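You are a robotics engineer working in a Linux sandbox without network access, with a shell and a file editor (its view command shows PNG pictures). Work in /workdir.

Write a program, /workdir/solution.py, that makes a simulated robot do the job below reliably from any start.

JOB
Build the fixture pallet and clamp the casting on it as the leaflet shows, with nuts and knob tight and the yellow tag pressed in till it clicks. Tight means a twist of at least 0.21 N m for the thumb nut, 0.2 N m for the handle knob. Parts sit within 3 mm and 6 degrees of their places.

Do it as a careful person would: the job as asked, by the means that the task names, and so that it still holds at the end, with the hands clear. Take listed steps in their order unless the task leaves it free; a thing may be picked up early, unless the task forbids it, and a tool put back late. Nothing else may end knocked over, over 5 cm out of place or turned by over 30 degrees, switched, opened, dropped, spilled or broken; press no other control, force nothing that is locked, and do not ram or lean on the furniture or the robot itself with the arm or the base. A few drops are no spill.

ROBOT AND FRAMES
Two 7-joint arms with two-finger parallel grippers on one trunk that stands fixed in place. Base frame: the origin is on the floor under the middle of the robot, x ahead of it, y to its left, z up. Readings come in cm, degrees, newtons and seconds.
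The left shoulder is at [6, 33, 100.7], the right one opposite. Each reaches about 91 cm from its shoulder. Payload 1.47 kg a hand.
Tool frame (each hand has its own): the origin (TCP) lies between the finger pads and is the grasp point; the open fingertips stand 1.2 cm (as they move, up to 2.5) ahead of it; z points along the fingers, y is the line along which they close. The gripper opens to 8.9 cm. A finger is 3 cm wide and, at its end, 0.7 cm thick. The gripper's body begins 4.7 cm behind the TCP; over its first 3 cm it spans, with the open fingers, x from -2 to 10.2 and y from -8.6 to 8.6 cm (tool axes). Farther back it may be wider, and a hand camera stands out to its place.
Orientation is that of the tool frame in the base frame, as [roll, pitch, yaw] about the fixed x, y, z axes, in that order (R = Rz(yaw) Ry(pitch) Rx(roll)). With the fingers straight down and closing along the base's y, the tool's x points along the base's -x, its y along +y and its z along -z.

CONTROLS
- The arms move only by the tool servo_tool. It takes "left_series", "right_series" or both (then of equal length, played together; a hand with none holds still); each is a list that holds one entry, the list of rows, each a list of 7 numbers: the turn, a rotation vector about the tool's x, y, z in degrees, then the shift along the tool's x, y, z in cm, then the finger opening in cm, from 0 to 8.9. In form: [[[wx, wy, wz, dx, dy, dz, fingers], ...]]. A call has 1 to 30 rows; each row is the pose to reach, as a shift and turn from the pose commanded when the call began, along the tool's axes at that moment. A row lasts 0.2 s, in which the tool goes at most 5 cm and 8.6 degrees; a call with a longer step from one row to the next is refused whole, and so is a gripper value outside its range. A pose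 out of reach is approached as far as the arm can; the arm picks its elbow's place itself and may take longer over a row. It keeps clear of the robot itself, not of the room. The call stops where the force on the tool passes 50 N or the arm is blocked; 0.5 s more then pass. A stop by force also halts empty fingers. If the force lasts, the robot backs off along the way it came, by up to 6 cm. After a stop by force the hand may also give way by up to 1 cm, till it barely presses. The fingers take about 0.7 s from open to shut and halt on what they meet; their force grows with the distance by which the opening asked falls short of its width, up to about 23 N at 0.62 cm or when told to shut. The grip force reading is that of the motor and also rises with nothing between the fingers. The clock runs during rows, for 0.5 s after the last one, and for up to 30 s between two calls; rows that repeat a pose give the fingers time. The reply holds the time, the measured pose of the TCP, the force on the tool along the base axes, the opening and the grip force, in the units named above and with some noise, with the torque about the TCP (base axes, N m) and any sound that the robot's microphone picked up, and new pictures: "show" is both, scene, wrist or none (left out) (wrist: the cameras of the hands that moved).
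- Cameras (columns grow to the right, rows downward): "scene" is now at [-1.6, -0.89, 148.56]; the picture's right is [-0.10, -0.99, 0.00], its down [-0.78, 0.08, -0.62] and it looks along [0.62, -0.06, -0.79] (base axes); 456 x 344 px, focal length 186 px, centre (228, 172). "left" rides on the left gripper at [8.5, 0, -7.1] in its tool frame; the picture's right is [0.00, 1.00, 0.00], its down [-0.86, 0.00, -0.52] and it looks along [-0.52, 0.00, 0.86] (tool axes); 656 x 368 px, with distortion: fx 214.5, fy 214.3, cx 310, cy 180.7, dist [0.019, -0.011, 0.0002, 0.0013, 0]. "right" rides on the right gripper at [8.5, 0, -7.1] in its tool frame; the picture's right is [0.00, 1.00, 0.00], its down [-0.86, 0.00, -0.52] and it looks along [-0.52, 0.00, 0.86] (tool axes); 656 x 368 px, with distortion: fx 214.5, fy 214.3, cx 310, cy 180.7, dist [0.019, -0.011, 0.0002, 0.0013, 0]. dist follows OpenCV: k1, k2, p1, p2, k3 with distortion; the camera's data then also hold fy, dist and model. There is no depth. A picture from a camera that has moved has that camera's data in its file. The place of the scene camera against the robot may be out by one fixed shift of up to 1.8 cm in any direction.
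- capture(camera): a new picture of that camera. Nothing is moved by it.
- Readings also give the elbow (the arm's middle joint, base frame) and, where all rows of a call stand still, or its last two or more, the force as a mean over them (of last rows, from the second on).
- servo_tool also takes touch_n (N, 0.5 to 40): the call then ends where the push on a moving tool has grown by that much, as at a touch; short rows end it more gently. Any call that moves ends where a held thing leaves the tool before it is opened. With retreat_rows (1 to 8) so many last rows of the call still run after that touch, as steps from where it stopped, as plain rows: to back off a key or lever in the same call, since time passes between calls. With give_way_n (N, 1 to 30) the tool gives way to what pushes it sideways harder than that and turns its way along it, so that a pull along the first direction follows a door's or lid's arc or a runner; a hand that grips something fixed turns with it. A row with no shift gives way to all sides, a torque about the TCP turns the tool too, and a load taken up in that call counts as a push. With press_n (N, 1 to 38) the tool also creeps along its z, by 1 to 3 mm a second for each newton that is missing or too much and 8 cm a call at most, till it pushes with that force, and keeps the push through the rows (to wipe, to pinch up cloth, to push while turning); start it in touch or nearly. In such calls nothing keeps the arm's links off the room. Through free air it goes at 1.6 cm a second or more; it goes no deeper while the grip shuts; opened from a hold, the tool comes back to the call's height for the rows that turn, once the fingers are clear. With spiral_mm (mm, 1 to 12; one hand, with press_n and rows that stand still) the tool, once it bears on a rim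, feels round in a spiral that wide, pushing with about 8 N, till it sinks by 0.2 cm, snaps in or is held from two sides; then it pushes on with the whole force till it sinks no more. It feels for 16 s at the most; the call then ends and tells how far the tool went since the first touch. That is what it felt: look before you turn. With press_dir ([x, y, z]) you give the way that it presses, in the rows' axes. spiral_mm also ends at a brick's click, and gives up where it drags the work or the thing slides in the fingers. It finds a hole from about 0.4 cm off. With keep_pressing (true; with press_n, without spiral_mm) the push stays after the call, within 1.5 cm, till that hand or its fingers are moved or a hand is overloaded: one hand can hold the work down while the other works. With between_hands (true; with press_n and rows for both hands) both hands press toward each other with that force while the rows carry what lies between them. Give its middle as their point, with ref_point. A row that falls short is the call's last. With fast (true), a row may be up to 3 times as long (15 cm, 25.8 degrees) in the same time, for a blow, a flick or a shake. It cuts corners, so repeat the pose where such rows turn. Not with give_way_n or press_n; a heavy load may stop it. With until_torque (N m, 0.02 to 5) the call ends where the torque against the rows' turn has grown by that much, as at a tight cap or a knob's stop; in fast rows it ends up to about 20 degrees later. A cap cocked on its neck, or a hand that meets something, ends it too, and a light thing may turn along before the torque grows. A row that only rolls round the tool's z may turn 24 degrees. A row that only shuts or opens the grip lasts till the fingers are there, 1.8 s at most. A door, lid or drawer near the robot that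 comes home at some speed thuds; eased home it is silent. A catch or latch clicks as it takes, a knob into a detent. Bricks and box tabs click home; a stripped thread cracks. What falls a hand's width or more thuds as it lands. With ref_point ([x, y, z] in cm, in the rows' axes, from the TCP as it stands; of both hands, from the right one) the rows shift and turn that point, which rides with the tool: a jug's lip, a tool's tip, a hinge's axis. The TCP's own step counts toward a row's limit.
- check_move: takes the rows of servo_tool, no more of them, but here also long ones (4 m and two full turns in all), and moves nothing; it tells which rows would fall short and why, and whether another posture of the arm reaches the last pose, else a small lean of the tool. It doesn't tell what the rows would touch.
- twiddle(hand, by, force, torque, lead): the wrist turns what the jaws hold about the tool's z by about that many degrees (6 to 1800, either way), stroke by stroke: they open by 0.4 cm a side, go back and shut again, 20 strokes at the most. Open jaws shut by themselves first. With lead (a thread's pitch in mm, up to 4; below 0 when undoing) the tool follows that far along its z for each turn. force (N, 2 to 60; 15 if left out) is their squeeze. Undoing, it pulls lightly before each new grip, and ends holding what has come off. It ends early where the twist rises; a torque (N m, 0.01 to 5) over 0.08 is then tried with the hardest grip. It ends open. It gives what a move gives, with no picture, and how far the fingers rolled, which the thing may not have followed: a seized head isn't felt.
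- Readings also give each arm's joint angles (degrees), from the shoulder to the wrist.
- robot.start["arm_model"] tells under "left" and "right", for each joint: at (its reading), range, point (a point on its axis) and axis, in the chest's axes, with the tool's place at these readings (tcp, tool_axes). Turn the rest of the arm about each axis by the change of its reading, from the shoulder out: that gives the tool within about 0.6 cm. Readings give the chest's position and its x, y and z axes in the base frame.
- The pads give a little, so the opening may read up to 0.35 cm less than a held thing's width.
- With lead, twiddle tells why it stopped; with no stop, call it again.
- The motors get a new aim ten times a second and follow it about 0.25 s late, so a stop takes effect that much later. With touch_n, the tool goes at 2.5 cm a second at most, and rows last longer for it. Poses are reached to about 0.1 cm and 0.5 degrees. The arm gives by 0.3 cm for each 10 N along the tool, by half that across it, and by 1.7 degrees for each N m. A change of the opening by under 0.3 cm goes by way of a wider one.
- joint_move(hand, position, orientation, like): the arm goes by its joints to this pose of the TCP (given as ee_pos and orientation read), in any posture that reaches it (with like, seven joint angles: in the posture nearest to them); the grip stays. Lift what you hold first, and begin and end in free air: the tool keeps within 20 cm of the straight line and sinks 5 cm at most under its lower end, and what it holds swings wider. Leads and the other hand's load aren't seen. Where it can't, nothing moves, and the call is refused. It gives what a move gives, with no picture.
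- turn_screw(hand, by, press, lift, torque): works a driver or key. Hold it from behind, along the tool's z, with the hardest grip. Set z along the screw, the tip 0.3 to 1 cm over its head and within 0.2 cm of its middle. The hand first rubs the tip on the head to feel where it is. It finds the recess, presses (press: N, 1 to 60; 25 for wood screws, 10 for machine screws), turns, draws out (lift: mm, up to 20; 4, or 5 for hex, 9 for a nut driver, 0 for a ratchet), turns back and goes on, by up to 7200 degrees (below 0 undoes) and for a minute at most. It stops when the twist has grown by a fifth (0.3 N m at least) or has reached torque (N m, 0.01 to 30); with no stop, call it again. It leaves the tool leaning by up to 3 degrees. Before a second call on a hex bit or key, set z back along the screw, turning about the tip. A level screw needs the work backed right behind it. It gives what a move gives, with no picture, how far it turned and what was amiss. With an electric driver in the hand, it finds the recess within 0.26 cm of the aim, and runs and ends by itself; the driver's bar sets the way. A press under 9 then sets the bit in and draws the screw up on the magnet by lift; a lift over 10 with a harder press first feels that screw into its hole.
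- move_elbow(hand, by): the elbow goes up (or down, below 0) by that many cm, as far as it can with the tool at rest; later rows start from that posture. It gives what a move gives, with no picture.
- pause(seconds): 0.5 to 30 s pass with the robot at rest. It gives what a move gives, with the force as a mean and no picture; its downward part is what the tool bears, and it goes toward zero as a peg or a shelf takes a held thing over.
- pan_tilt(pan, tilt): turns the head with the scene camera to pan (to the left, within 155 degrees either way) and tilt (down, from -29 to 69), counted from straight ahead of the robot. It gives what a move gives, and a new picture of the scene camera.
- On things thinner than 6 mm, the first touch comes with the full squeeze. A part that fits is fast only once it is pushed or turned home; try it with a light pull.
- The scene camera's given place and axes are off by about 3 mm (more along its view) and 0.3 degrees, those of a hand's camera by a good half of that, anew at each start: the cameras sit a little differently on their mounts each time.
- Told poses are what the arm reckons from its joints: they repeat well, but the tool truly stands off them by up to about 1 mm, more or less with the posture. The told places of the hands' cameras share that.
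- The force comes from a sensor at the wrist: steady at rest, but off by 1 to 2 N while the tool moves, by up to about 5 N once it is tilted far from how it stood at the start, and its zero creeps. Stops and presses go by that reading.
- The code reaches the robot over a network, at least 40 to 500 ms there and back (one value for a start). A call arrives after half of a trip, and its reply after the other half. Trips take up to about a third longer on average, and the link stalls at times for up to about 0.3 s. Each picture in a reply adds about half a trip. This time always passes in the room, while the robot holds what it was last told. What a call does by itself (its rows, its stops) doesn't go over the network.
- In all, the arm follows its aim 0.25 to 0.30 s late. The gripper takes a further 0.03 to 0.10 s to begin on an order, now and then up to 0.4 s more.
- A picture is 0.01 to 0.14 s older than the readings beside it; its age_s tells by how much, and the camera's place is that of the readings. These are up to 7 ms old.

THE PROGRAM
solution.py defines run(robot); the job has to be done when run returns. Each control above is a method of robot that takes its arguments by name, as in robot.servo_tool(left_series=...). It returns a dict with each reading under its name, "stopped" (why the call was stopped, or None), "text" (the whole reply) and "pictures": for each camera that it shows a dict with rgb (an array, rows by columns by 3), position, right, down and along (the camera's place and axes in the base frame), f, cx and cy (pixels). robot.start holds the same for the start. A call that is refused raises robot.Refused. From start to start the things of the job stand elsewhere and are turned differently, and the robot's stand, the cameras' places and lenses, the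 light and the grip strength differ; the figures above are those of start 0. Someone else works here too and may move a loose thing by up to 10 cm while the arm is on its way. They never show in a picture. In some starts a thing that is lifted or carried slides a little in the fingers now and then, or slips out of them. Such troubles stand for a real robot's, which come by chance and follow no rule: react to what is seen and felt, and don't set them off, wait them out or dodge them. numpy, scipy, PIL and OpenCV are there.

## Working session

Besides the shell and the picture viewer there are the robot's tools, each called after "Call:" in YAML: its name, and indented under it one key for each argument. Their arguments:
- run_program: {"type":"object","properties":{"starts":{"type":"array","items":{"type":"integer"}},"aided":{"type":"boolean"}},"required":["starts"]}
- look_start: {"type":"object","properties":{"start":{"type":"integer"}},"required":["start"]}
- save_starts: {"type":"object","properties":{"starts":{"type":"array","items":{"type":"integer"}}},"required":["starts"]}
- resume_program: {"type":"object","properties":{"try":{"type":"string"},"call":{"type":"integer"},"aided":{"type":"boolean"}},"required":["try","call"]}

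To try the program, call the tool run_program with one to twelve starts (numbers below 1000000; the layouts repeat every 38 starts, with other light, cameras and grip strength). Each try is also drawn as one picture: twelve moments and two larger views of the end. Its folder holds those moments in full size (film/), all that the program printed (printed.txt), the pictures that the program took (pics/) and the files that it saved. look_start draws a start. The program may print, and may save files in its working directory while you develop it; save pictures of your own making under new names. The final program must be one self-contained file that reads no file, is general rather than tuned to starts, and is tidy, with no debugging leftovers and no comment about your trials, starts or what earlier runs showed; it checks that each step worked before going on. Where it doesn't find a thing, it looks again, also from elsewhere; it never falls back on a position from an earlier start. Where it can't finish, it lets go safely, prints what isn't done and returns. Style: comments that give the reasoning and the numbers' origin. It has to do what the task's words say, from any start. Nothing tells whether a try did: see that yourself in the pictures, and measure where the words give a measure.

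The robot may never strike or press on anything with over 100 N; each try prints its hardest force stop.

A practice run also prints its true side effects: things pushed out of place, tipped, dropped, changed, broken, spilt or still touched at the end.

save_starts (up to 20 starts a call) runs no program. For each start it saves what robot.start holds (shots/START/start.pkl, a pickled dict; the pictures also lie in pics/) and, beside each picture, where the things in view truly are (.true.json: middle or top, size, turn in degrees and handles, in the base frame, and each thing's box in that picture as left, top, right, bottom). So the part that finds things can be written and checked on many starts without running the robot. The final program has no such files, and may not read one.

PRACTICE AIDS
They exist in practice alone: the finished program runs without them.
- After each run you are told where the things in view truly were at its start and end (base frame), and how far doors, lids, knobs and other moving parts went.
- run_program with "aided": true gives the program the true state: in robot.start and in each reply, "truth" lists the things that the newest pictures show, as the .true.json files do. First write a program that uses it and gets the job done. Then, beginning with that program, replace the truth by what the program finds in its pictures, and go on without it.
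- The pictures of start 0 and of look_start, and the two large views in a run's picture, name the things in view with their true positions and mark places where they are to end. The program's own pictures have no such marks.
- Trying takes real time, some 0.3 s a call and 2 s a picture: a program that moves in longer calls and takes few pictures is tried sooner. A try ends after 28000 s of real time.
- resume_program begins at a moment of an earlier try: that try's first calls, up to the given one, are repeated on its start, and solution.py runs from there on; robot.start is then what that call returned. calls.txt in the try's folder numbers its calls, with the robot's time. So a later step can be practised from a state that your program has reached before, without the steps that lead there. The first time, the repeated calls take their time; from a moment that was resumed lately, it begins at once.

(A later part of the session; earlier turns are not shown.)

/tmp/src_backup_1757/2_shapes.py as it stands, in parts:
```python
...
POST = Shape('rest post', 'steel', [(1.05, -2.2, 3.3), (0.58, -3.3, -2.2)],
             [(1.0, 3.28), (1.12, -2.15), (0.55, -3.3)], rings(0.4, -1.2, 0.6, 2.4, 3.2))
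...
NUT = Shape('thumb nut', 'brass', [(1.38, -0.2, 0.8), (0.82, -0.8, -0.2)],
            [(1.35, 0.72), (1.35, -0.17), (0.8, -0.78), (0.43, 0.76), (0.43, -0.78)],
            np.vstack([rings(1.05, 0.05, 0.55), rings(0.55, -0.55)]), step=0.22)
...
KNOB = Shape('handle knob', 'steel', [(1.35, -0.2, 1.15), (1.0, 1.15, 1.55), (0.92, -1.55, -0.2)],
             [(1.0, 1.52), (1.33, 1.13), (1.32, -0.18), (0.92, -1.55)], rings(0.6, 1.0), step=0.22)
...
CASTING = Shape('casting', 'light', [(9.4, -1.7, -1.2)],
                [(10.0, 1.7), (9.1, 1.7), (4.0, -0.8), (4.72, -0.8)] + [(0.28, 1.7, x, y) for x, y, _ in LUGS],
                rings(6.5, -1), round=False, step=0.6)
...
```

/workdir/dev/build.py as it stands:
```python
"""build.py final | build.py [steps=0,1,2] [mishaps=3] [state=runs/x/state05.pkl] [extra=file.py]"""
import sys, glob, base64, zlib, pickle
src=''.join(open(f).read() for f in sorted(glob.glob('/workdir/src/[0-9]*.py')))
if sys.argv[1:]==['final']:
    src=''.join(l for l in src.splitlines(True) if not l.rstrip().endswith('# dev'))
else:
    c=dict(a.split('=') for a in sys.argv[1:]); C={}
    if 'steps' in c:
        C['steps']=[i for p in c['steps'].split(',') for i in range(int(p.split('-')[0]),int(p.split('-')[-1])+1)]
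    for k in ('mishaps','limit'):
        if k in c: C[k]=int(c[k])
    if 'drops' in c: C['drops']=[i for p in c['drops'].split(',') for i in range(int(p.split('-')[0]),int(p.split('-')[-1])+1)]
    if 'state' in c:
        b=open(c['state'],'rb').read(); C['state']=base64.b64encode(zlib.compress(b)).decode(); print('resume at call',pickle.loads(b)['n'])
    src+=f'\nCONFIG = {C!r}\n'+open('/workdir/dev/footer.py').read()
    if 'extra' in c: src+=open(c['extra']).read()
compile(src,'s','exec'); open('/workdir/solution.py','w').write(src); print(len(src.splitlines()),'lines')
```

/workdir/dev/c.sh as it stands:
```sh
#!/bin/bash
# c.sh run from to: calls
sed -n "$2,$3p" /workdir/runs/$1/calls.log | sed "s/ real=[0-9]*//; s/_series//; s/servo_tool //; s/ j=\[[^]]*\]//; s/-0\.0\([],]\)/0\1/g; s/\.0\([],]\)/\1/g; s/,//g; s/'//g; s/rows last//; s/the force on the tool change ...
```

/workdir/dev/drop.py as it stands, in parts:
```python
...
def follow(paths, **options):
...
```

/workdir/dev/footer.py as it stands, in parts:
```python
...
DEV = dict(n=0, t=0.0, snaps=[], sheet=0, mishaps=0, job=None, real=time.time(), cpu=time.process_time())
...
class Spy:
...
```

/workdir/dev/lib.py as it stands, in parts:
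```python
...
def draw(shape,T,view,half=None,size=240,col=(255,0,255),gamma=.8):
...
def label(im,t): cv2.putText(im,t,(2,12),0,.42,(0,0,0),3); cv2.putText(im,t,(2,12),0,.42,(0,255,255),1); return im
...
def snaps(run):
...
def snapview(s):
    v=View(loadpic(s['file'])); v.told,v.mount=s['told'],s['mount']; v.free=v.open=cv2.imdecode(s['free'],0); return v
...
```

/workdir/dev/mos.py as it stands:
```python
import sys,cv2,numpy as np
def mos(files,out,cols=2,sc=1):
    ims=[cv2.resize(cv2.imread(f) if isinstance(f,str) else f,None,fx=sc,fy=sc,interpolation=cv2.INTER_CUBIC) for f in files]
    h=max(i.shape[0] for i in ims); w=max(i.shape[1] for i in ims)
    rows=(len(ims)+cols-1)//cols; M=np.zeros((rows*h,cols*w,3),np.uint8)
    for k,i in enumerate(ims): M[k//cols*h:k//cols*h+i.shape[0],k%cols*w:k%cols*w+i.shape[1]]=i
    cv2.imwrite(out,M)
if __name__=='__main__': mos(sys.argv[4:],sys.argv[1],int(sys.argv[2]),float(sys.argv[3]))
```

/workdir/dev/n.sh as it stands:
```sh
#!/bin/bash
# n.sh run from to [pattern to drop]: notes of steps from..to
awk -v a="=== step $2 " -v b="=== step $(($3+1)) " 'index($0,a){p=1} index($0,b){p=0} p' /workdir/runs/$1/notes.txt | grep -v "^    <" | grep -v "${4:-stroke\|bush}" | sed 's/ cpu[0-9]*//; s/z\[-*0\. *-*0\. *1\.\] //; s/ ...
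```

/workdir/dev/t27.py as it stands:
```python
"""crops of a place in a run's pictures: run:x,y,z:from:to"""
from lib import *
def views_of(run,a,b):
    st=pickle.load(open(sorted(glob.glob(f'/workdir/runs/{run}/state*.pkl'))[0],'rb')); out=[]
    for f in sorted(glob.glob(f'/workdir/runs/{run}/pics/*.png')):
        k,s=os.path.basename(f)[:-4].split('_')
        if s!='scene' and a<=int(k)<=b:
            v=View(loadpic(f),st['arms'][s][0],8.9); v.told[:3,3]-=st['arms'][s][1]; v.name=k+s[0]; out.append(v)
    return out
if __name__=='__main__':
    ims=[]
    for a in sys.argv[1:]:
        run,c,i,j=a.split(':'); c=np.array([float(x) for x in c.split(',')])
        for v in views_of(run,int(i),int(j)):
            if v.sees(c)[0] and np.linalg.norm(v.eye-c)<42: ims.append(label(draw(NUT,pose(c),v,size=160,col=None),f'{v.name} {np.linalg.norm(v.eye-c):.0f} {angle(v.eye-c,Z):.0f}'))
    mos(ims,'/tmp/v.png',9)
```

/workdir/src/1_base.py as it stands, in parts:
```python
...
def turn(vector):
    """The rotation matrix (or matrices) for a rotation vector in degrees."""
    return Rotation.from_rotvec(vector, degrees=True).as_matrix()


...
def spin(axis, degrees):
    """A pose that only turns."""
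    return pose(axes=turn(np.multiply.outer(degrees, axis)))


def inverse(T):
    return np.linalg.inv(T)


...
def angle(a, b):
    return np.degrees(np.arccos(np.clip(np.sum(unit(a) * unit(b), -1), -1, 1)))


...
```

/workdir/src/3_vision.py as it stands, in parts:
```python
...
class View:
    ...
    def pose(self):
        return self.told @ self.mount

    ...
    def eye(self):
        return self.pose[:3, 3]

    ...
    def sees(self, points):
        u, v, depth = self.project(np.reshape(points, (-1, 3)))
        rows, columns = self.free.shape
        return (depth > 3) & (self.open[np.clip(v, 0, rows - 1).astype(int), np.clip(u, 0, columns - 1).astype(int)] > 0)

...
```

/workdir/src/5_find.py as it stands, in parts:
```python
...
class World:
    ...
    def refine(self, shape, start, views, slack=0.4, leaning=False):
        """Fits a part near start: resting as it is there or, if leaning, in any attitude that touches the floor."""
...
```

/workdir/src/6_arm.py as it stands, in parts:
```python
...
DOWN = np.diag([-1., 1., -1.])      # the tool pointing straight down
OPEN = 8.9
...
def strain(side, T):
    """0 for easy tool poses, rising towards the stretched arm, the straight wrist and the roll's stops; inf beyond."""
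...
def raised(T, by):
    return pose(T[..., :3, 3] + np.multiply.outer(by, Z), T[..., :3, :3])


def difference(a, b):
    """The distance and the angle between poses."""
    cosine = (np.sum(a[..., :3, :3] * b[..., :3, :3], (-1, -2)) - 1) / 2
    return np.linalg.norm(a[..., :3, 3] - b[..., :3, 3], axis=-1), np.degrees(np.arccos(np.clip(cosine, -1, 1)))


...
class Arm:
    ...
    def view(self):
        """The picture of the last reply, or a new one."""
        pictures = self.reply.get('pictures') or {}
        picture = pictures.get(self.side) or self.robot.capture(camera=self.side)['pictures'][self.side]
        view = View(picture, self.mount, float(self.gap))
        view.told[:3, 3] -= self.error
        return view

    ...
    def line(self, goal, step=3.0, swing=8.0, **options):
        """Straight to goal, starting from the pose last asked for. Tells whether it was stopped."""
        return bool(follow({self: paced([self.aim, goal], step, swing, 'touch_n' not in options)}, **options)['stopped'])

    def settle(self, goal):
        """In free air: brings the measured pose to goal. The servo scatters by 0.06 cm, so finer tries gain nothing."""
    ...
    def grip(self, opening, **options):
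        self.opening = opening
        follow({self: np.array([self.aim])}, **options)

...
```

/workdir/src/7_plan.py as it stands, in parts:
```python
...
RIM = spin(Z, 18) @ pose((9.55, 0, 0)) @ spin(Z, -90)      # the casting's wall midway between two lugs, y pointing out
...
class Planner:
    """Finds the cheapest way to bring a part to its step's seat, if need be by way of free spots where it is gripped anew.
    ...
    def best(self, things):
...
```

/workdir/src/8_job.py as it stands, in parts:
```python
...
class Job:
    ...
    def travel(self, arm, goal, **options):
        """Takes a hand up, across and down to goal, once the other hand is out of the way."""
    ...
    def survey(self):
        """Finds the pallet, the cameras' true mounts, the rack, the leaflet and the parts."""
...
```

View /tmp/v.png

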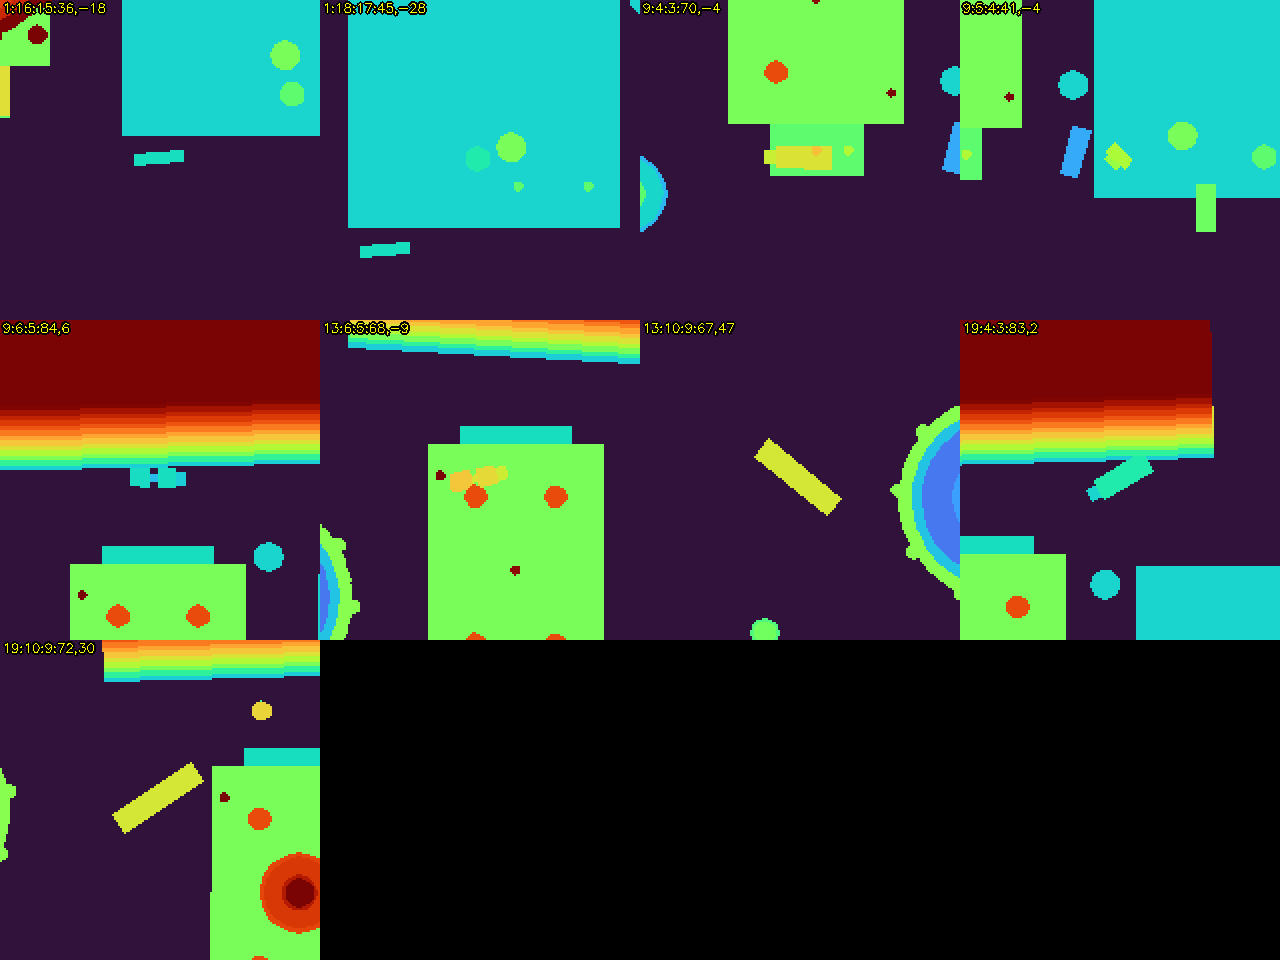

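```bash
cd /workdir; dev/n.sh 019_start9 13 13 | cut -c1-180 | head -24; dev/c.sh 019_start9 648 669 260 | grep -v capture; grep -h "casting" runs/01[348]_*/notes.txt | grep "snap" | grep -v "look\|seated" | sed 's/ cpu[0-9]*//; s/  */ /g' | cut -c1-170 | head -20
```

```text
[644 2374s] === step 13 casting real 2751
[644 2374s] plan <casting [66.63 42.99 75.7 ] yaw 8 m1.06> left cost 1.2 True lean 0->0 w 1.6 hold [0 9.55 1.75] goal [63.1 6.07 84.41]
[646 2383s] snap116 casting look 1.01 was 1.06 [-0.02 0.02 0 ] TRUE[-0.11 -0.01 0 ] tilt 0/0 yaw 0
[646 2383s] plan <casting [66.61 43.01 75.7 ] yaw 8 m1.06> left cost 1.1 True lean 0->0 w 1.6 hold [0 9.55 1.75] goal [63.1 6.07 84.41]
[650 2391s] gripped 1.47 [ 0 0.01 -0.07] [ 0.8 0 -0.12]
[652 2399s] MISHAP the casting slipped from the fingers
[657 2407s] seek <casting [62.06 32.49 75.7 ] yaw -15 m1.03>
[658 2413s] sought <casting [62.06 32.52 75.7 ] yaw -15 m1.02>
[658 2413s] snap117 casting sought 1.02 TRUE[-0.16 -0.02 0 ] tilt 0/0 yaw -0
[658 2413s] snap118 casting sought 1.02 TRUE[-0.16 -0.02 0 ] tilt 0/0 yaw -0
[658 2413s] FOUND <casting [62.06 32.52 75.7 ] yaw -15 m1.02> truth [([61.9, 32.5, 75.7], 0)]
[658 2413s] plan <casting [62.06 32.52 75.7 ] yaw -15 m1.02> left cost 1.2 True lean 0->0 w 1.6 hold [0 9.55 1.75] goal [63.1 6.07 84.41]
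[659 2416s] snap119 casting look 0.88 was 1.02 [-0.01 0 0 ] TRUE[-0.15 -0.02 0 ] tilt 0/0 yaw -0
[659 2416s] plan <casting [62.05 32.52 75.7 ] yaw -15 m1.02> left cost 1.1 True lean 0->0 w 1.6 hold [0 9.55 1.75] goal [63.1 6.07 84.41]
[663 2424s] gripped 1.47 [ 0.05 -0.04 0.06] [ 0.7 -0.3 -0.01]
[666 2438s] snap120 casting casting 0.78 [-0.13 0.29 -0.57] [ 2.21 1.03 -0.78] TRUE[-0.07 0.03 0 ] tilt 3/3 yaw 0
[668 2441s] snap121 casting casting 0.04 [0.08 0.32 0.33] [-3.76 -0.34 11.7 ] TRUE[-0.49 0.65 -4.77] tilt 26/4 yaw -13
[668 2441s] MISHAP the casting is not seen well in the hand
[673 2449s] seek <casting ?>
[674 2454s] sought <casting ?>
[674 2454s] seek <casting ?>
[675 2459s] sought <casting ?>
[686 2501s] survey again rack (array([ 59.13, -23.43, 74.81]), np.float64(0.027325971932275966)) leaflet [93.65 5.3 87.77]
[686 2501s] FOUND <casting ?> truth [([62.1, 8.5, 84.1], 29)]
648 t=2387.0 {left: 1 [0.1 0 0.08 0.05 0.01 -0.01 4.05]} p=[65.4 52.44 81.02] o=[179.9 0 7.9] F=[-0.4 0.3 0.3] T=[-0.06 -0.08 0.01] gap=3.99 
649 t=2389.6 {left: 8 [0 0 0 0 -0.01 3.5 4.05] touch_n: 7} p=[65.34 52.52 77.44] o=[179.9 0 7.9] F=[-0.3 0 0.4] T=[0.01 -0.07 0.01] gap=3.99 
650 t=2391.1 {left: 1 [0 0 0 0 0 0 0]} p=[65.32 52.45 77.44] o=[179.2 0 7.7] F=[-0.7 -1 0.5] T=[-0.55 -0.06 -0.04] gap=1.47 
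651 t=2394.0 {left: 9 [0 0 0 0 0.01 -7 0]} p=[65.37 52.53 84.42] o=[-179.6 0.3 7.7] F=[-0.3 0.5 -5.4] T=[0.4 0 0] gap=1.32 TRUE[ 0.06 -0.16 -0.38] tilt 15/17 yaw 1 
652 t=2398.9 {left: 29 [-17.38 1.79 -10.21 -10.32 35.83 -9.35 0] show: wrist} p=[62 29.44 98.16] o=[168.6 -1.1 14] F=[-0.2 -0.7 0.1] T=[0.05 -0.07 0.01] gap=0.0  STOP 20: the held thing left the tool; the commanded pose is now the measured one
653 t=2400.3 {left: 1 [0 0 0 0 0 0 0]} p=[62.1 29.61 98.03] o=[168.8 -1.1 14.3] F=[-0.7 0.1 0.1] T=[-0.01 -0.12 0.02] gap=0.0  
654 t=2402.1 {left: 1 [0 0 0 0 0 0 8.9]} p=[62.1 29.6 98.03] o=[168.8 -1.1 14.3] F=[-0.7 0.1 0] T=[-0.01 -0.12 0.02] gap=8.88 
655 t=2403.2 {right: 1 [0 0 0 0 0 0 8.9]} p=[51.93 -61.97 104.93] o=[-179.9 -0.2 -0.2] F=[0.8 -1.2 -0.2] T=[0.23 0.1 0.01] gap=8.88 
656 t=2404.4 {right: 1 [0 0 0 0 0 0 8.9]} p=[51.93 -61.97 104.93] o=[-179.9 -0.2 -0.2] F=[0.6 -1.2 -0.2] T=[0.22 0.07 0] gap=8.88 
657 t=2407.3 {left: 9 [11.27 0.11 -12.34 5.17 -2.31 5.69 8.9] show: wrist} p=[66.86 32.04 92.08] o=[179.9 0 26.4] F=[-0.3 0.7 0.1] T=[-0.1 -0.07 0.01] gap=8.88 
658 t=2412.7 {left: 18 [0.08 0.08 -93.08 -4.17 -3.8 5.86 8.9] show: wrist} p=[61.47 33.53 86.23] o=[180 0 119.5] F=[-0.2 0.3 0.2] T=[-0.05 -0.06 0.01] gap=8.88 
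659 t=2416.5 {left: 7 [0 0 -9.53 -2.78 -9.41 0.01 8.9] show: wrist} p=[54.68 26.46 86.22] o=[-179.8 0 129.3] F=[-0.3 0.4 -0.2] T=[-0.06 -0.07 0] gap=8.88 
660 t=2419.0 {left: 6 [-0.2 0 0.2 0.03 0 5.26 4.05]} p=[54.59 26.56 80.93] o=[179.7 0 129.1] F=[-0.5 0.3 0] T=[-0.04 -0.09 0.01] gap=3.99 
661 t=2420.2 {left: 1 [0.3 0 0 -0.11 -0.01 -0.03 4.05]} p=[54.69 26.44 80.96] o=[179.7 0 129.1] F=[-0.4 0.4 -0.1] T=[-0.06 -0.07 0.01] gap=3.99 
662 t=2422.7 {left: 8 [0 0 0 0 -0.02 3.45 4.05] touch_n: 7} p=[54.69 26.42 77.53] o=[-179.9 -0.3 129] F=[-0.1 0.2 0.2] T=[-0.05 -0.04 0.01] gap=3.99 
663 t=2424.3 {left: 1 [0 0 0 0 0 0 0]} p=[54.71 26.45 77.57] o=[179.3 -0.3 129.1] F=[-0.5 0.8 0.4] T=[0.22 -0.4 0.05] gap=1.47 
664 t=2427.0 {left: 9 [0 0 0 0 0.04 -7 0]} p=[54.68 26.44 84.55] o=[-179.6 0 129] F=[-0.1 1 -5.3] T=[-0.34 0.27 0.02] gap=1.36 TRUE[-0.09 -0.24 -0.27] tilt 16/17 yaw -0 
665 t=2434.3 {left: 30 [-6.27 -13.33 87.33 -9.27 -2.25 -13.35 0]} p=[58.77 17.78 97.85] o=[167.8 4.5 40.8] F=[-0.6 -0.3 -5.5] T=[0.39 0.21 -0.01] gap=1.41 TRUE[-0.09 -0.37  0.06] tilt 7/7 yaw -0 
666 t=2437.5 {left: 11 [-3.51 -0.58 23.22 -0.27 1.46 4.69 0] show: wrist} p=[59.99 15.59 93.61] o=[163.3 -0.6 18.4] F=[-1 0.4 -5.5] T=[0.45 0.01 0.03] gap=1.47 TRUE[-0.1  -0.52  0.44] tilt 3/0 yaw -0 
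667 t=2439.4 {left: 3 [-2.72 0.11 -0.52 -0.16 0.26 -0.18 0]} p=[59.9 15.39 93.85] o=[160.5 -0.5 18.4] F=[-0.7 0.2 -5.8] T=[0.48 0.04 0.05] gap=1.6 TRUE[-0.1  -0.26  0.56] tilt 3/0 yaw 1 
668 t=2440.6 {left: 1 [0 0 0 0 0 0 0] show: wrist} p=[59.87 15.34 93.85] o=[160.4 -0.4 18.6] F=[-0.7 0.1 -5.7] T=[0.34 0.02 0.02] gap=2.16 TRUE[-0.11 -2.48  3.82] tilt 26/0 yaw -2 
669 t=2442.7 {left: 2 [0 0 0 0.01 0.52 -1.46 0]} p=[60 15.41 95.85] o=[160.5 -0.7 18.6] F=[-0.8 0.3 -0.3] T=[-0.05 -0.12 0.04] gap=0.0  STOP 2: the held thing left the tool; the commanded pose is now the measured one
[468 968s] snap61 casting casting 0.85 [0.27 0.28 0.84] [-6.29 0.18 -1.28]
[470 971s] snap62 casting casting 0.94 [ 0.02 -0. -0.01] [ 0.18 -0.05 1.41]
[581 1271s] snap68 casting casting 0.86 [-0.03 0.28 1.06] [-6.44 2.46 0.64]
[583 1274s] snap69 casting casting 0.91 [-0. -0.03 -0.02] [ 0.09 -0.02 -0.47]
[374 922s] snap55 casting casting 0.90 [0.26 0.31 1.01] [-6.76 0.96 5.4 ] TRUE[ 0.03 -0.15 -0.03] tilt 7/7 yaw -4
[376 925s] snap56 casting casting 0.90 [0. 0. 0.01] [ 0.16 -0.03 -4.03] TRUE[ 0.05 -0.06 -0.01] tilt 1/0 yaw -1
[328 832s] snap43 casting casting 0.93 [0.08 0.29 1.11] [-6.69 2.04 0.03] TRUE[-0.05 0.06 0.02] tilt 7/7 yaw 0
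[330 834s] snap44 casting casting 0.88 [-0.01 -0.01 0.01] [0.11 0.06 0.04] TRUE[-0.05 0.07 0. ] tilt 0/0 yaw 0
[357 904s] snap51 casting casting 0.83 [ 0.2 0.35 -0.29] [ 0.94 -0.64 1.72] TRUE[-0.14 -0.05 0.02] tilt 1/1 yaw -1
[359 906s] snap52 casting casting 0.87 [ 0.01 -0.01 -0. ] [ 0.09 -0.03 -0.12] TRUE[-0.13 0. 0.02] tilt 0/0 yaw -0
```

```bash
cd /workdir/dev; cat > /tmp/q.py <<'EOF'
from lib import *
S=snaps('019_start9'); ims=[]
for k in (116,120,121,117):
    s=S[k]; v=snapview(s); ims.append(cv2.resize(v.rgb[:,:,::-1],None,fx=1.2,fy=1.2,interpolation=cv2.INTER_CUBIC))
mos(ims,'/tmp/v.png',2)
EOF
PYTHONPATH=. python /tmp/q.py; head -5 ../runs/019_start9/calls.txt; ls ../runs/019_start9 ../runs/019_start9/film | head -60
```

```text
1 5.5 s servo_tool
2 6.7 s servo_tool
3 8.3 s pan_tilt
4 11.1 s servo_tool
5 13.6 s servo_tool
../runs/019_start9:
calls.log
calls.txt
film
film.png
notes.txt
pics
printed.txt
snaps.pkl
snaps0.jpg
snaps1.jpg
snaps2.jpg
snaps3.jpg
solution.py
state00.pkl
state01.pkl
state02.pkl
state03.pkl
state04.pkl
state05.pkl
state06.pkl
state07.pkl
state08.pkl
state09.pkl
state10.pkl
state11.pkl
state12.pkl
state13.pkl

../runs/019_start9/film:
00_0s.png
01_65s.png
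02_112s.png
03_220s.png
04_375s.png
05_588s.png
06_869s.png
07_1076s.png
08_1356s.png
09_1765s.png
10_2198s.png
11_2605s.pngTraceback (most recent call last):
  File "/tmp/q.py", line 1, in <module>
    from lib import *
  File "/workdir/dev/lib.py", line 3, in <module>
    for f in sorted(glob.glob('/workdir/src/[0-9]*.py')): exec(compile(open(f).read(), f, 'exec'))
                                                          ~~~~^^^^^^^^^^^^^^^^^^^^^^^^^^^^^^^^^^^^
  File "/workdir/src/1_base.py", line 10, in <module>
    import cv2
ModuleNotFoundError: No module named 'cv2'
```

View /tmp/v.png

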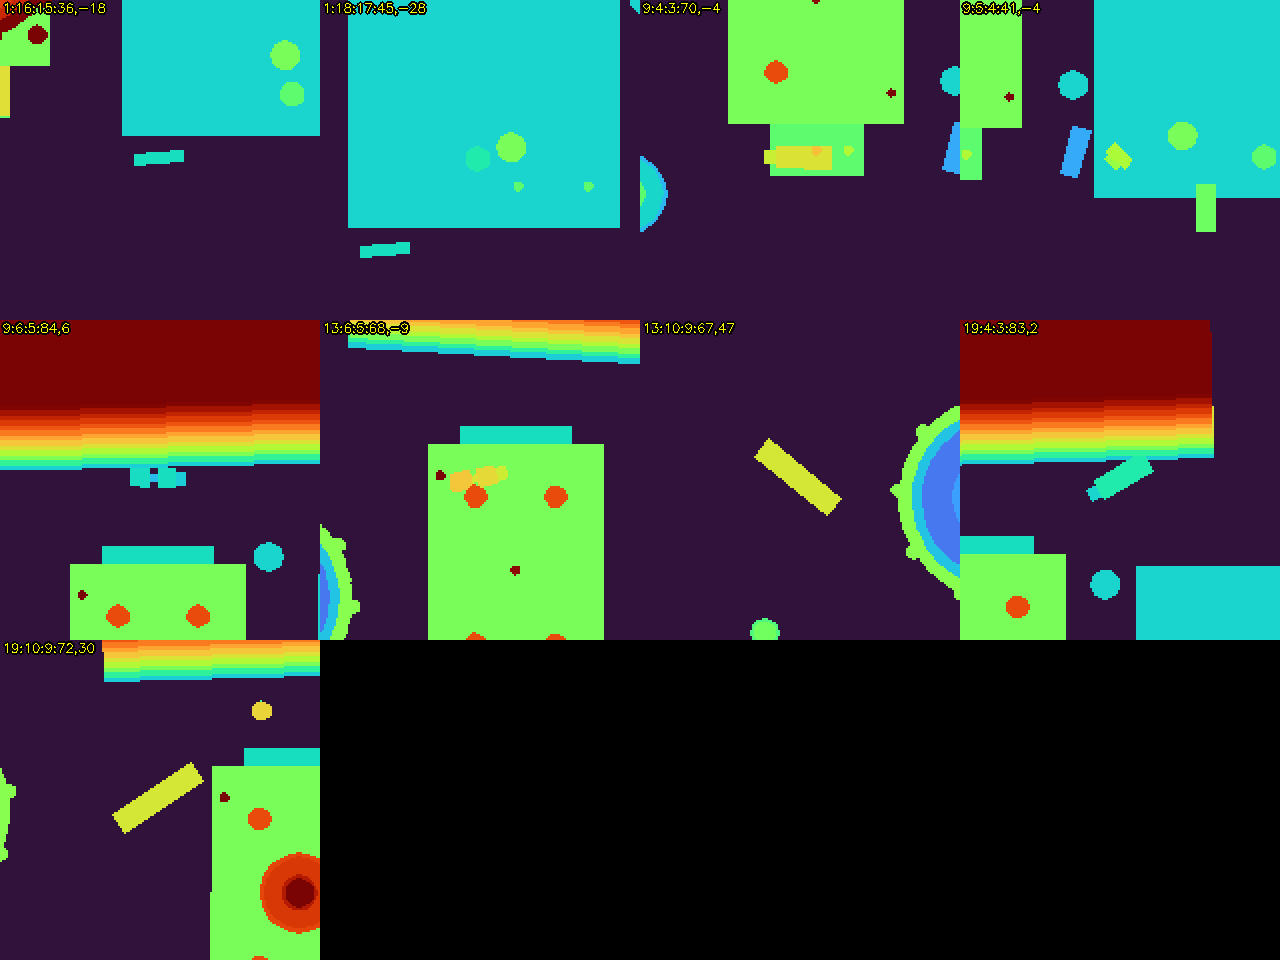

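```bash
cd /workdir/dev; cp /tmp/q.py q.py; python q.py
```

```text
(no output)
```

View /tmp/v.png

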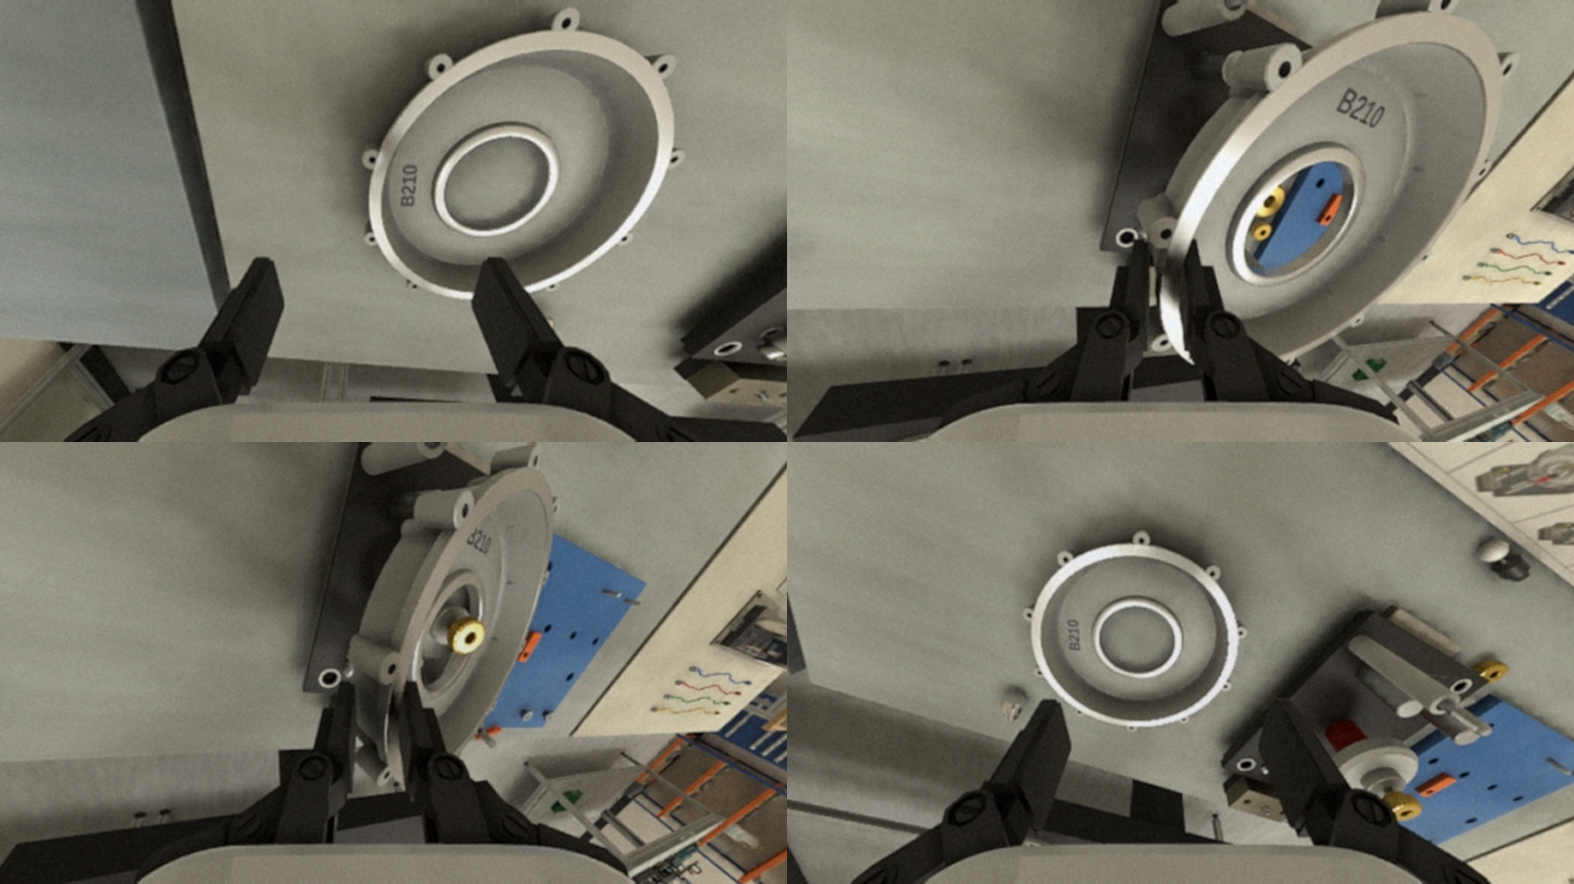

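```bash
cd /workdir/dev; cat > x4.py <<'EOF'


def run(robot):
    job = Job(Spy(robot)); DEV['job'] = job
    job.survey()
    world = job.world; thing = world.things[-1]; arm = job.arms['left']
    def true():
        t = [t for t in DEV['truth'] if t['name'] == 'casting']
        return (t[0]['centre'], t[0]['tilt']) if t else None
    def log(*a):
        print(*a, 'gap', arm.gap, 'grip', arm.reply['left_grip_force'], 'Fz', arm.force[2], 'T %.2f' % np.linalg.norm(arm.torque[:2]))
    for lean, tip, out in ((0, -0.7, 0), (0, -1.1, -0.4), (8, -1.15, -0.6), (15, -1.15, -0.75)):
      try:
        plan = Planner(world, job.arms, CASTING).best([thing]) if False else None
        def grasp_for():
            rims = thing.pose @ spin(Z, np.arange(0, 360, 36)) @ RIM
            G = np.concatenate([rims @ pose((0, out, tip)) @ spin(X, -lean) @ spin(Z, a) @ pose(axes=DOWN) @ pose((0, 0, -2.5)) for a in (0, 180)])
            cost = strain('left', G) + np.array([np.dot((1 / 100, 1 / 300), difference(g, arm.at)) for g in G]) + 3 * angle(G[:, :3, 3] - thing.place, Y) / 90
            k = cost.argmin()
            return G[k], rims[k % 10]
        arm.opening = OPEN
        g, rim = grasp_for()
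        job.travel(arm, raised(g, 8), show='wrist')
        thing.pose = world.refine(CASTING, thing.pose, [arm.view()], 0.6)[0]
        thing.pose = world.refine(CASTING, thing.pose, [arm.view()], 0.2)[0]
        g, rim = grasp_for()
        arm.opening = 2.8
        near = g @ pose((0, 0, -3.6))
        arm.aim = arm.at; arm.line(near); arm.settle(near)
        stopped = arm.line(g, 0.3, touch_n=6)
        log(f'== lean {lean} tip {tip} stopped {stopped} short', (inverse(g) @ arm.at)[:3, 3])
        arm.grip(0); log('gripped')
        base = arm.aim
        arm.line(raised(base, 7), 1.0, show='wrist'); log('lifted', true())
        tilt = true()[1]
        axis = rim[:3, 0]
        def leaned(T, a):
            return pose(T[:3, 3], turn(-a * axis) @ T[:3, :3])
        level = leaned(raised(base, 3), tilt)
        arm.line(level, 0.6, 2, show='wrist'); log('level', true())
        arm.grip(0); arm.grip(0); log('rest')
        for amp in (0.7, 1.4, 2.1, 3, 4, 4.9):
            if arm.gap < 0.5: break
            r = follow({arm: np.array([raised(level, amp), raised(level, 2 * amp), raised(level, 2 * amp), raised(level, 2 * amp), raised(level, amp), level, level, level])})
            log('shake', amp, r['stopped'])
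        arm.aim = arm.at
        if arm.gap > 0.5:
            arm.line(raised(base, 0.3), 0.6, 2)
        arm.grip(3.2); arm.line(raised(arm.aim, 8)); arm.grip(OPEN, show='wrist')
        c = true()[0]; thing.pose = pose((c[0], c[1], 75.7), thing.pose[:3, :3])
      except Exception:
        print(traceback.format_exc()[-300:])
EOF
cd ..; python dev/build.py extra=dev/x4.py
```

```text
2303 lines
```

Call:
run_program:
  starts: [9,6]
  aided: true

```text
start 9: the program ran to its end; ended at 232 s after 86 calls; force stops 0; side effects: none; picture: runs/020_start9/film.png
truly, at the start (base frame, cm): rest post middle [63.5, -20.0, 77.8], turned -13.0 degrees; rest post middle [82.5, -19.7, 77.3], turned 147.0 degrees; rest post middle [54.4, -44.2, 77.3], turned 13.0 degrees; rest post middle [62.1, -6.1, 77.3], turned -96.0 degrees; centre pillar middle [79.9, -16.8, 75.7], turned -72.0 degrees; locating spigot middle [43.4, 24.9, 75.5], turned 44.0 degrees; datum ball middle [82.0, 10.2, 76.7], turned -99.0 degrees; handle block middle [45.7, 50.5, 75.1], turned 79.0 degrees; casting middle [69.3, 40.9, 75.7], turned 11.0 degrees; clamp sleeve middle [71.0, -27.0, 80.1], turned -90.0 degrees; clamp finger middle [42.4, -21.2, 75.6], turned 180.0 degrees; clamp washer middle [47.5, -27.0, 76.6], turned -90.0 degrees; clamp sleeve middle [71.0, -34.0, 80.1], turned -90.0 degrees; clamp finger middle [48.1, -8.1, 74.5], turned -15.0 degrees; clamp washer middle [47.5, -34.0, 76.6], turned -90.0 degrees; thumb nut middle [49.6, -18.8, 76.4], turned -161.0 degrees
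truly, at the end (base frame, cm): rest post middle [63.5, -20.0, 77.8], turned -13.0 degrees; rest post middle [82.5, -19.7, 77.3], turned 147.0 degrees; rest post middle [54.4, -44.2, 77.3], turned 13.0 degrees; rest post middle [62.1, -6.1, 77.3], turned -96.0 degrees; centre pillar middle [79.9, -16.8, 75.7], turned -72.0 degrees; locating spigot middle [43.4, 24.9, 75.5], turned 44.0 degrees; datum ball middle [82.0, 10.2, 76.7], turned -99.0 degrees; handle block middle [45.7, 50.5, 75.1], turned 79.0 degrees; casting middle [70.0, 41.5, 75.7], turned 11.0 degrees; clamp sleeve middle [71.0, -27.0, 80.1], turned -90.0 degrees; clamp finger middle [42.4, -21.2, 75.6], turned 180.0 degrees; clamp washer middle [47.5, -27.0, 76.6], turned -90.0 degrees; clamp sleeve middle [71.0, -34.0, 80.1], turned -90.0 degrees; clamp finger middle [48.1, -8.1, 74.5], turned -15.0 degrees; clamp washer middle [47.5, -34.0, 76.6], turned -90.0 degrees; thumb nut middle [49.6, -18.8, 76.4], turned -161.0 degrees
== lean 0 tip -0.7 stopped False short [ 0.    0.05 -0.01] gap 2.75 grip 0.1 Fz -0.1 T 0.06
gripped gap 1.47 grip 23.0 Fz 0.3 T 0.43
lifted ([69.2, 41.6, 80.1], 15) gap 1.36 grip 23.0 Fz -5.6 T 0.49
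level ([69.4, 40.8, 78.1], 3) gap 1.45 grip 22.7 Fz -5.6 T 0.56
rest gap 1.45 grip 23.1 Fz -5.6 T 0.57
shake 0.7 None gap 1.47 grip 23.1 Fz -5.4 T 0.57
shake 1.4 None gap 1.64 grip 23.2 Fz -4.4 T 0.38
shake 2.1 None gap 1.51 grip 23.1 Fz -4.4 T 0.34
shake 3 None gap 1.36 grip 23.1 Fz -3.4 T 0.16
shake 4 stopped in row 5 (left hand): the held thing left the tool; the commanded pose is now the measured one gap 0.0 grip 18.5 Fz -0.3 T 0.01
== lean 0 tip -1.1 stopped False short [-0.01 -0.01  0.04] gap 2.75 grip 0.1 Fz 0.5 T 0.06
gripped gap 1.51 grip 22.4 Fz 0.4 T 0.50
lifted ([69.4, 42.3, 80.2], 15) gap 1.32 grip 22.8 Fz -5.4 T 0.45
level ([69.6, 41.5, 78.5], 1) gap 1.36 grip 22.5 Fz -5.5 T 0.55
rest gap 1.36 grip 22.7 Fz -5.5 T 0.56
shake 0.7 None gap 1.36 grip 22.9 Fz -5.4 T 0.54
shake 1.4 None gap 1.36 grip 22.6 Fz -5.4 T 0.56
shake 2.1 None gap 1.36 grip 22.5 Fz -5.6 T 0.57
shake 3 None gap 1.36 grip 22.6 Fz -5.5 T 0.55
shake 4 None gap 1.36 grip 22.7 Fz -5.6 T 0.52
shake 4.9 None gap 1.41 grip 23.1 Fz -5.1 T 0.54
== lean 8 tip -1.15 stopped False short [-0.02 -0.03  0.05] gap 2.79 grip 0.0 Fz 0.1 T 0.10
gripped gap 1.2 grip 22.7 Fz 0.2 T 0.05
lifted ([69.6, 41.8, 81.5], 7) gap 1.32 grip 22.9 Fz -5.5 T 0.50
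level ([69.7, 41.6, 78.6], 0) gap 1.36 grip 23.0 Fz -5.4 T 0.57
rest gap 1.36 grip 22.9 Fz -5.6 T 0.57
shake 0.7 None gap 1.36 grip 22.8 Fz -5.6 T 0.56
shake 1.4 None gap 1.36 grip 22.6 Fz -5.5 T 0.56
shake 2.1 None gap 1.36 grip 23.1 Fz -5.4 T 0.58
shake 3 None gap 1.36 grip 23.4 Fz -5.5 T 0.56
shake 4 None gap 1.36 grip 22.5 Fz -5.5 T 0.55
shake 4.9 None gap 1.36 grip 22.7 Fz -5.6 T 0.56
== lean 15 tip -1.15 stopped False short [0.   0.09 0.09] gap 2.75 grip 0.0 Fz 0.2 T 0.06
gripped gap 1.36 grip 23.0 Fz 0.2 T 0.34
lifted ([69.9, 41.4, 82.6], 0) gap 1.36 grip 23.1 Fz -5.6 T 0.53
level ([70.0, 41.4, 78.6], 0) gap 1.36 grip 23.0 Fz -5.4 T 0.55
rest gap 1.36 grip 22.8 Fz -5.2 T 0.56
shake 0.7 None gap 1.36 grip 23.0 Fz -5.6 T 0.53
shake 1.4 None gap 1.36 grip 23.2 Fz -5.4 T 0.54
shake 2.1 None gap 1.36 grip 22.6 Fz -5.4 T 0.56
shake 3 None gap 1.36 grip 22.8 Fz -5.5 T 0.55
shake 4 None gap 1.36 grip 23.0 Fz -5.7 T 0.55
shake 4.9 None gap 1.36 grip 22.6 Fz -5.2 T 0.53

start 6: the program ran to its end; ended at 198 s after 89 calls; force stops 0; side effects: none; picture: runs/020_start6/film.png
truly, at the start (base frame, cm): rest post middle [67.5, -43.4, 77.3], turned -150.0 degrees; rest post middle [83.4, 5.7, 77.3], turned -81.0 degrees; rest post middle [59.0, -42.0, 77.3], turned 129.0 degrees; rest post middle [46.1, -23.3, 77.3], turned 124.0 degrees; centre pillar middle [60.6, -18.9, 77.9], turned -149.0 degrees; locating spigot middle [54.9, 55.8, 75.5], turned -9.0 degrees; datum ball middle [83.2, -29.5, 76.7], turned 56.0 degrees; handle block middle [52.6, 45.1, 75.1], turned -1.0 degrees; casting middle [74.0, 46.8, 75.7], turned 84.0 degrees; clamp sleeve middle [76.0, -22.0, 80.1], turned -90.0 degrees; clamp finger middle [65.1, -36.7, 74.5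], turned -131.0 degrees; clamp washer middle [52.5, -22.0, 76.6], turned -90.0 degrees; clamp sleeve middle [76.0, -29.0, 80.1], turned -90.0 degrees; clamp finger middle [56.4, -1.7, 74.5], turned 145.0 degrees; clamp washer middle [52.5, -29.0, 76.6], turned -90.0 degrees; thumb nut middle [68.0, 22.6, 74.8], turned -2.0 degrees
truly, at the end (base frame, cm): rest post middle [67.5, -43.4, 77.3], turned -150.0 degrees; rest post middle [83.4, 5.7, 77.3], turned -81.0 degrees; rest post middle [59.0, -42.0, 77.3], turned 129.0 degrees; rest post middle [46.1, -23.3, 77.3], turned 124.0 degrees; centre pillar middle [60.6, -18.9, 77.9], turned -149.0 degrees; locating spigot middle [54.9, 55.8, 75.5], turned -9.0 degrees; handle block middle [52.6, 45.1, 75.1], turned -1.0 degrees; casting middle [75.2, 47.0, 75.7], turned 84.0 degrees; clamp sleeve middle [76.0, -22.0, 80.1], turned -90.0 degrees; clamp finger middle [65.1, -36.7, 74.5], turned -131.0 degrees; clamp washer middle [52.5, -22.0, 76.6], turned -90.0 degrees; clamp sleeve middle [76.0, -29.0, 80.1], turned -90.0 degrees; clamp finger middle [56.4, -1.7, 74.5], turned 145.0 degrees; clamp washer middle [52.5, -29.0, 76.6], turned -90.0 degrees; thumb nut middle [45.3, 6.6, 74.8], turned -24.0 degrees; handle knob middle [65.4, 31.4, 75.5], turned -146.0 degrees
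== lean 0 tip -0.7 stopped False short [ 0.02 -0.05  0.06] gap 2.77 grip 0.0 Fz 0.2 T 0.06
gripped gap 1.48 grip 27.8 Fz 0.0 T 0.52
lifted ([73.7, 47.2, 80.9], 10) gap 1.18 grip 27.4 Fz -5.6 T 0.54
level ([74.1, 46.9, 78.6], 2) gap 1.18 grip 28.3 Fz -5.4 T 0.57
rest gap 1.18 grip 27.8 Fz -5.4 T 0.56
shake 0.7 None gap 1.18 grip 27.9 Fz -5.7 T 0.52
shake 1.4 None gap 1.18 grip 27.7 Fz -5.2 T 0.56
shake 2.1 None gap 1.18 grip 28.5 Fz -5.9 T 0.52
shake 3 None gap 1.18 grip 28.0 Fz -5.5 T 0.52
shake 4 None gap 1.26 grip 27.5 Fz -5.6 T 0.54
shake 4.9 None gap 1.26 grip 28.2 Fz -5.5 T 0.50
== lean 0 tip -1.1 stopped False short [0.02 0.02 0.01] gap 2.77 grip 0.0 Fz 0.0 T 0.04
gripped gap 1.52 grip 28.1 Fz 1.1 T 0.62
lifted ([74.4, 47.1, 80.9], 11) gap 1.26 grip 27.8 Fz -5.0 T 0.46
level ([74.6, 46.7, 78.6], 1) gap 1.26 grip 27.8 Fz -5.7 T 0.54
rest gap 1.26 grip 27.9 Fz -5.7 T 0.52
shake 0.7 None gap 1.26 grip 27.3 Fz -5.5 T 0.54
shake 1.4 None gap 1.26 grip 27.6 Fz -5.6 T 0.59
shake 2.1 None gap 1.26 grip 27.8 Fz -5.6 T 0.50
shake 3 None gap 1.26 grip 27.4 Fz -5.5 T 0.56
shake 4 None gap 1.29 grip 28.2 Fz -5.8 T 0.52
shake 4.9 None gap 1.37 grip 28.1 Fz -5.8 T 0.56
== lean 8 tip -1.15 stopped False short [ 0.02 -0.02  0.05] gap 2.85 grip 0.1 Fz -0.5 T 0.03
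gripped gap 1.18 grip 28.2 Fz 0.1 T 0.07
lifted ([74.7, 47.0, 82.3], 3) gap 1.18 grip 28.2 Fz -5.9 T 0.49
level ([74.8, 46.9, 78.8], 1) gap 1.18 grip 27.7 Fz -5.5 T 0.55
rest gap 1.18 grip 27.6 Fz -5.6 T 0.57
shake 0.7 None gap 1.18 grip 28.4 Fz -5.4 T 0.53
shake 1.4 None gap 1.18 grip 28.1 Fz -5.6 T 0.53
shake 2.1 None gap 1.18 grip 27.9 Fz -5.8 T 0.55
shake 3 None gap 1.18 grip 27.9 Fz -5.7 T 0.53
shake 4 None gap 1.18 grip 28.3 Fz -5.5 T 0.56
shake 4.9 None gap 1.26 grip 27.8 Fz -5.3 T 0.55
== lean 15 tip -1.15 stopped False short [-0.08  0.02 -0.  ] gap 2.77 grip 0.0 Fz 0.3 T 0.08
gripped gap 1.33 grip 27.9 Fz -0.1 T 0.41
lifted ([75.1, 46.8, 82.8], 0) gap 1.33 grip 27.7 Fz -5.8 T 0.51
level ([75.1, 46.9, 78.9], 1) gap 1.33 grip 28.1 Fz -5.9 T 0.53
rest gap 1.33 grip 27.8 Fz -5.8 T 0.54
shake 0.7 None gap 1.33 grip 27.7 Fz -5.9 T 0.57
shake 1.4 None gap 1.33 grip 27.7 Fz -5.7 T 0.54
shake 2.1 None gap 1.33 grip 27.5 Fz -5.7 T 0.57
shake 3 None gap 1.33 grip 28.5 Fz -5.9 T 0.54
shake 4 None gap 1.33 grip 27.8 Fz -5.8 T 0.55
shake 4.9 None gap 1.33 grip 27.3 Fz -5.9 T 0.51
```

```bash
cd /workdir/dev; cat > q.py <<'EOF'
from lib import *
from t27 import views_of
S=snaps('019_start9'); v=snapview(S[117]); ray=v.pose[:3,:3]@inverse(v.K)@((1015-787)/1.2,(702-442)/1.2,1); p=v.eye+ray*(75.3-v.eye[2])/ray[2]; print(p)
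ims=[]
def add(run,c,i,j,n=9,shape=NUT):
    c=np.array(c); vs=[v for v in views_of(run,i,j) if v.sees(c)[0]]
    vs=sorted(vs,key=lambda v:np.linalg.norm(v.eye-c))[:n]
    ims.extend([label(draw(shape,pose(c),v,size=200,col=None),f'{run[9:]} {v.name} {np.linalg.norm(v.eye-c):.0f} {angle(v.eye-c,Z):.0f}') for v in vs]+[np.zeros((200,200,3),np.uint8)]*(n-len(vs)))
add('019_start9',p,75,200,7,KNOB)
add('019_start1',(68.7,-12.4,75.7),22,60,7,POST)
add('019_start13',(67.9,-8.6,76.5),110,200,7,POST)
add('019_start13',(60.6,-12.8,74.85),40,130,7,POST)
mos(ims,'/tmp/v.png',7)
EOF
ls ../runs/019_start9/pics | tail -3; python q.py; cd ..; dev/n.sh 019_start13 4 5 | cut -c1-170 | head -24; grep "survey \[" -A20 runs/019_start13/notes.txt | grep "tag\|datum"
```

```text
767_left.png
767_right.json
767_right.png
[48.2  42.51 75.3 ]
[249 796s] === step 4 tag real 959
[251 804s] unwound left [-35.4 12.8 3.7 87.5 -0.8 79.5 -31.6]
[251 804s] plan <tag [ 60.64 -12.78 74.85] yaw 0 m0.69> right cost 3.1 True lean 15->15 w 2.4 hold [1.08 0 2.48] goal [57.66 7.13 77.44]
[252 808s] snap61 tag look -0.38 was 0.69 [-0.36 -0.75 0 ] 
[253 814s] second look <tag ?>
[254 819s] seek <tag ?>
[256 830s] sought <tag ?>
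[256 830s] seek <tag ?>
[257 836s] sought <tag ?>
[268 870s] survey again rack (array([ 64.08, -28.61, 74.79]), np.float64(0.030259301723776704)) leaflet [97.45 -4.38 87.76]
[268 870s] FOUND <tag ?> truth []
[268 870s] MISHAP no tag is to be seen
[283 928s] survey again rack (array([ 64.07, -28.61, 74.79]), np.float64(0.038292431890077125)) leaflet [97.45 -4.38 87.76]
[283 928s] MISHAP no tag is to be seen
[298 988s] survey again rack (array([ 64.08, -28.61, 74.79]), np.float64(0.05926643884676905)) leaflet [97.45 -4.38 87.76]
[298 988s] MISHAP no tag is to be seen
[313 1050s] survey again rack (array([ 64.07, -28.61, 74.79]), np.float64(0.003388486333499215)) leaflet [97.45 -4.38 87.76]
[324 1104s] survey again rack (array([ 64.06, -28.6 , 74.79]), np.float64(0.015027906300847962)) leaflet [97.45 -4.38 87.76]
[324 1104s] MISHAP no tag is to be seen
[324 1104s] FAILED too many mishaps
[328 1126s] === step 5 datum ball real 1428
[330 1133s] unwound left [-33.5 12.9 1.6 87.4 -0.5 79.6 -32.1]
[330 1133s] plan <datum ball [ 61.05 -39.06 77.2 ] yaw 0 m0.33> right cost 4.7 True lean 60->60 w 1.8 hold [-0.26 0 1.77] goal [78.65 -5.69 78.79]
[331 1138s] snap62 datum ball look 0.53 was 0.33 [-0.09 -0.1 0 ] 
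    <tag [ 60.62 -12.79  74.85] z[0. 0. 1.] yaw 0 m0.75>
    <datum ball [ 67.99 -10.32  76.7 ] z[0. 0. 1.] yaw 0 m0.65>
```

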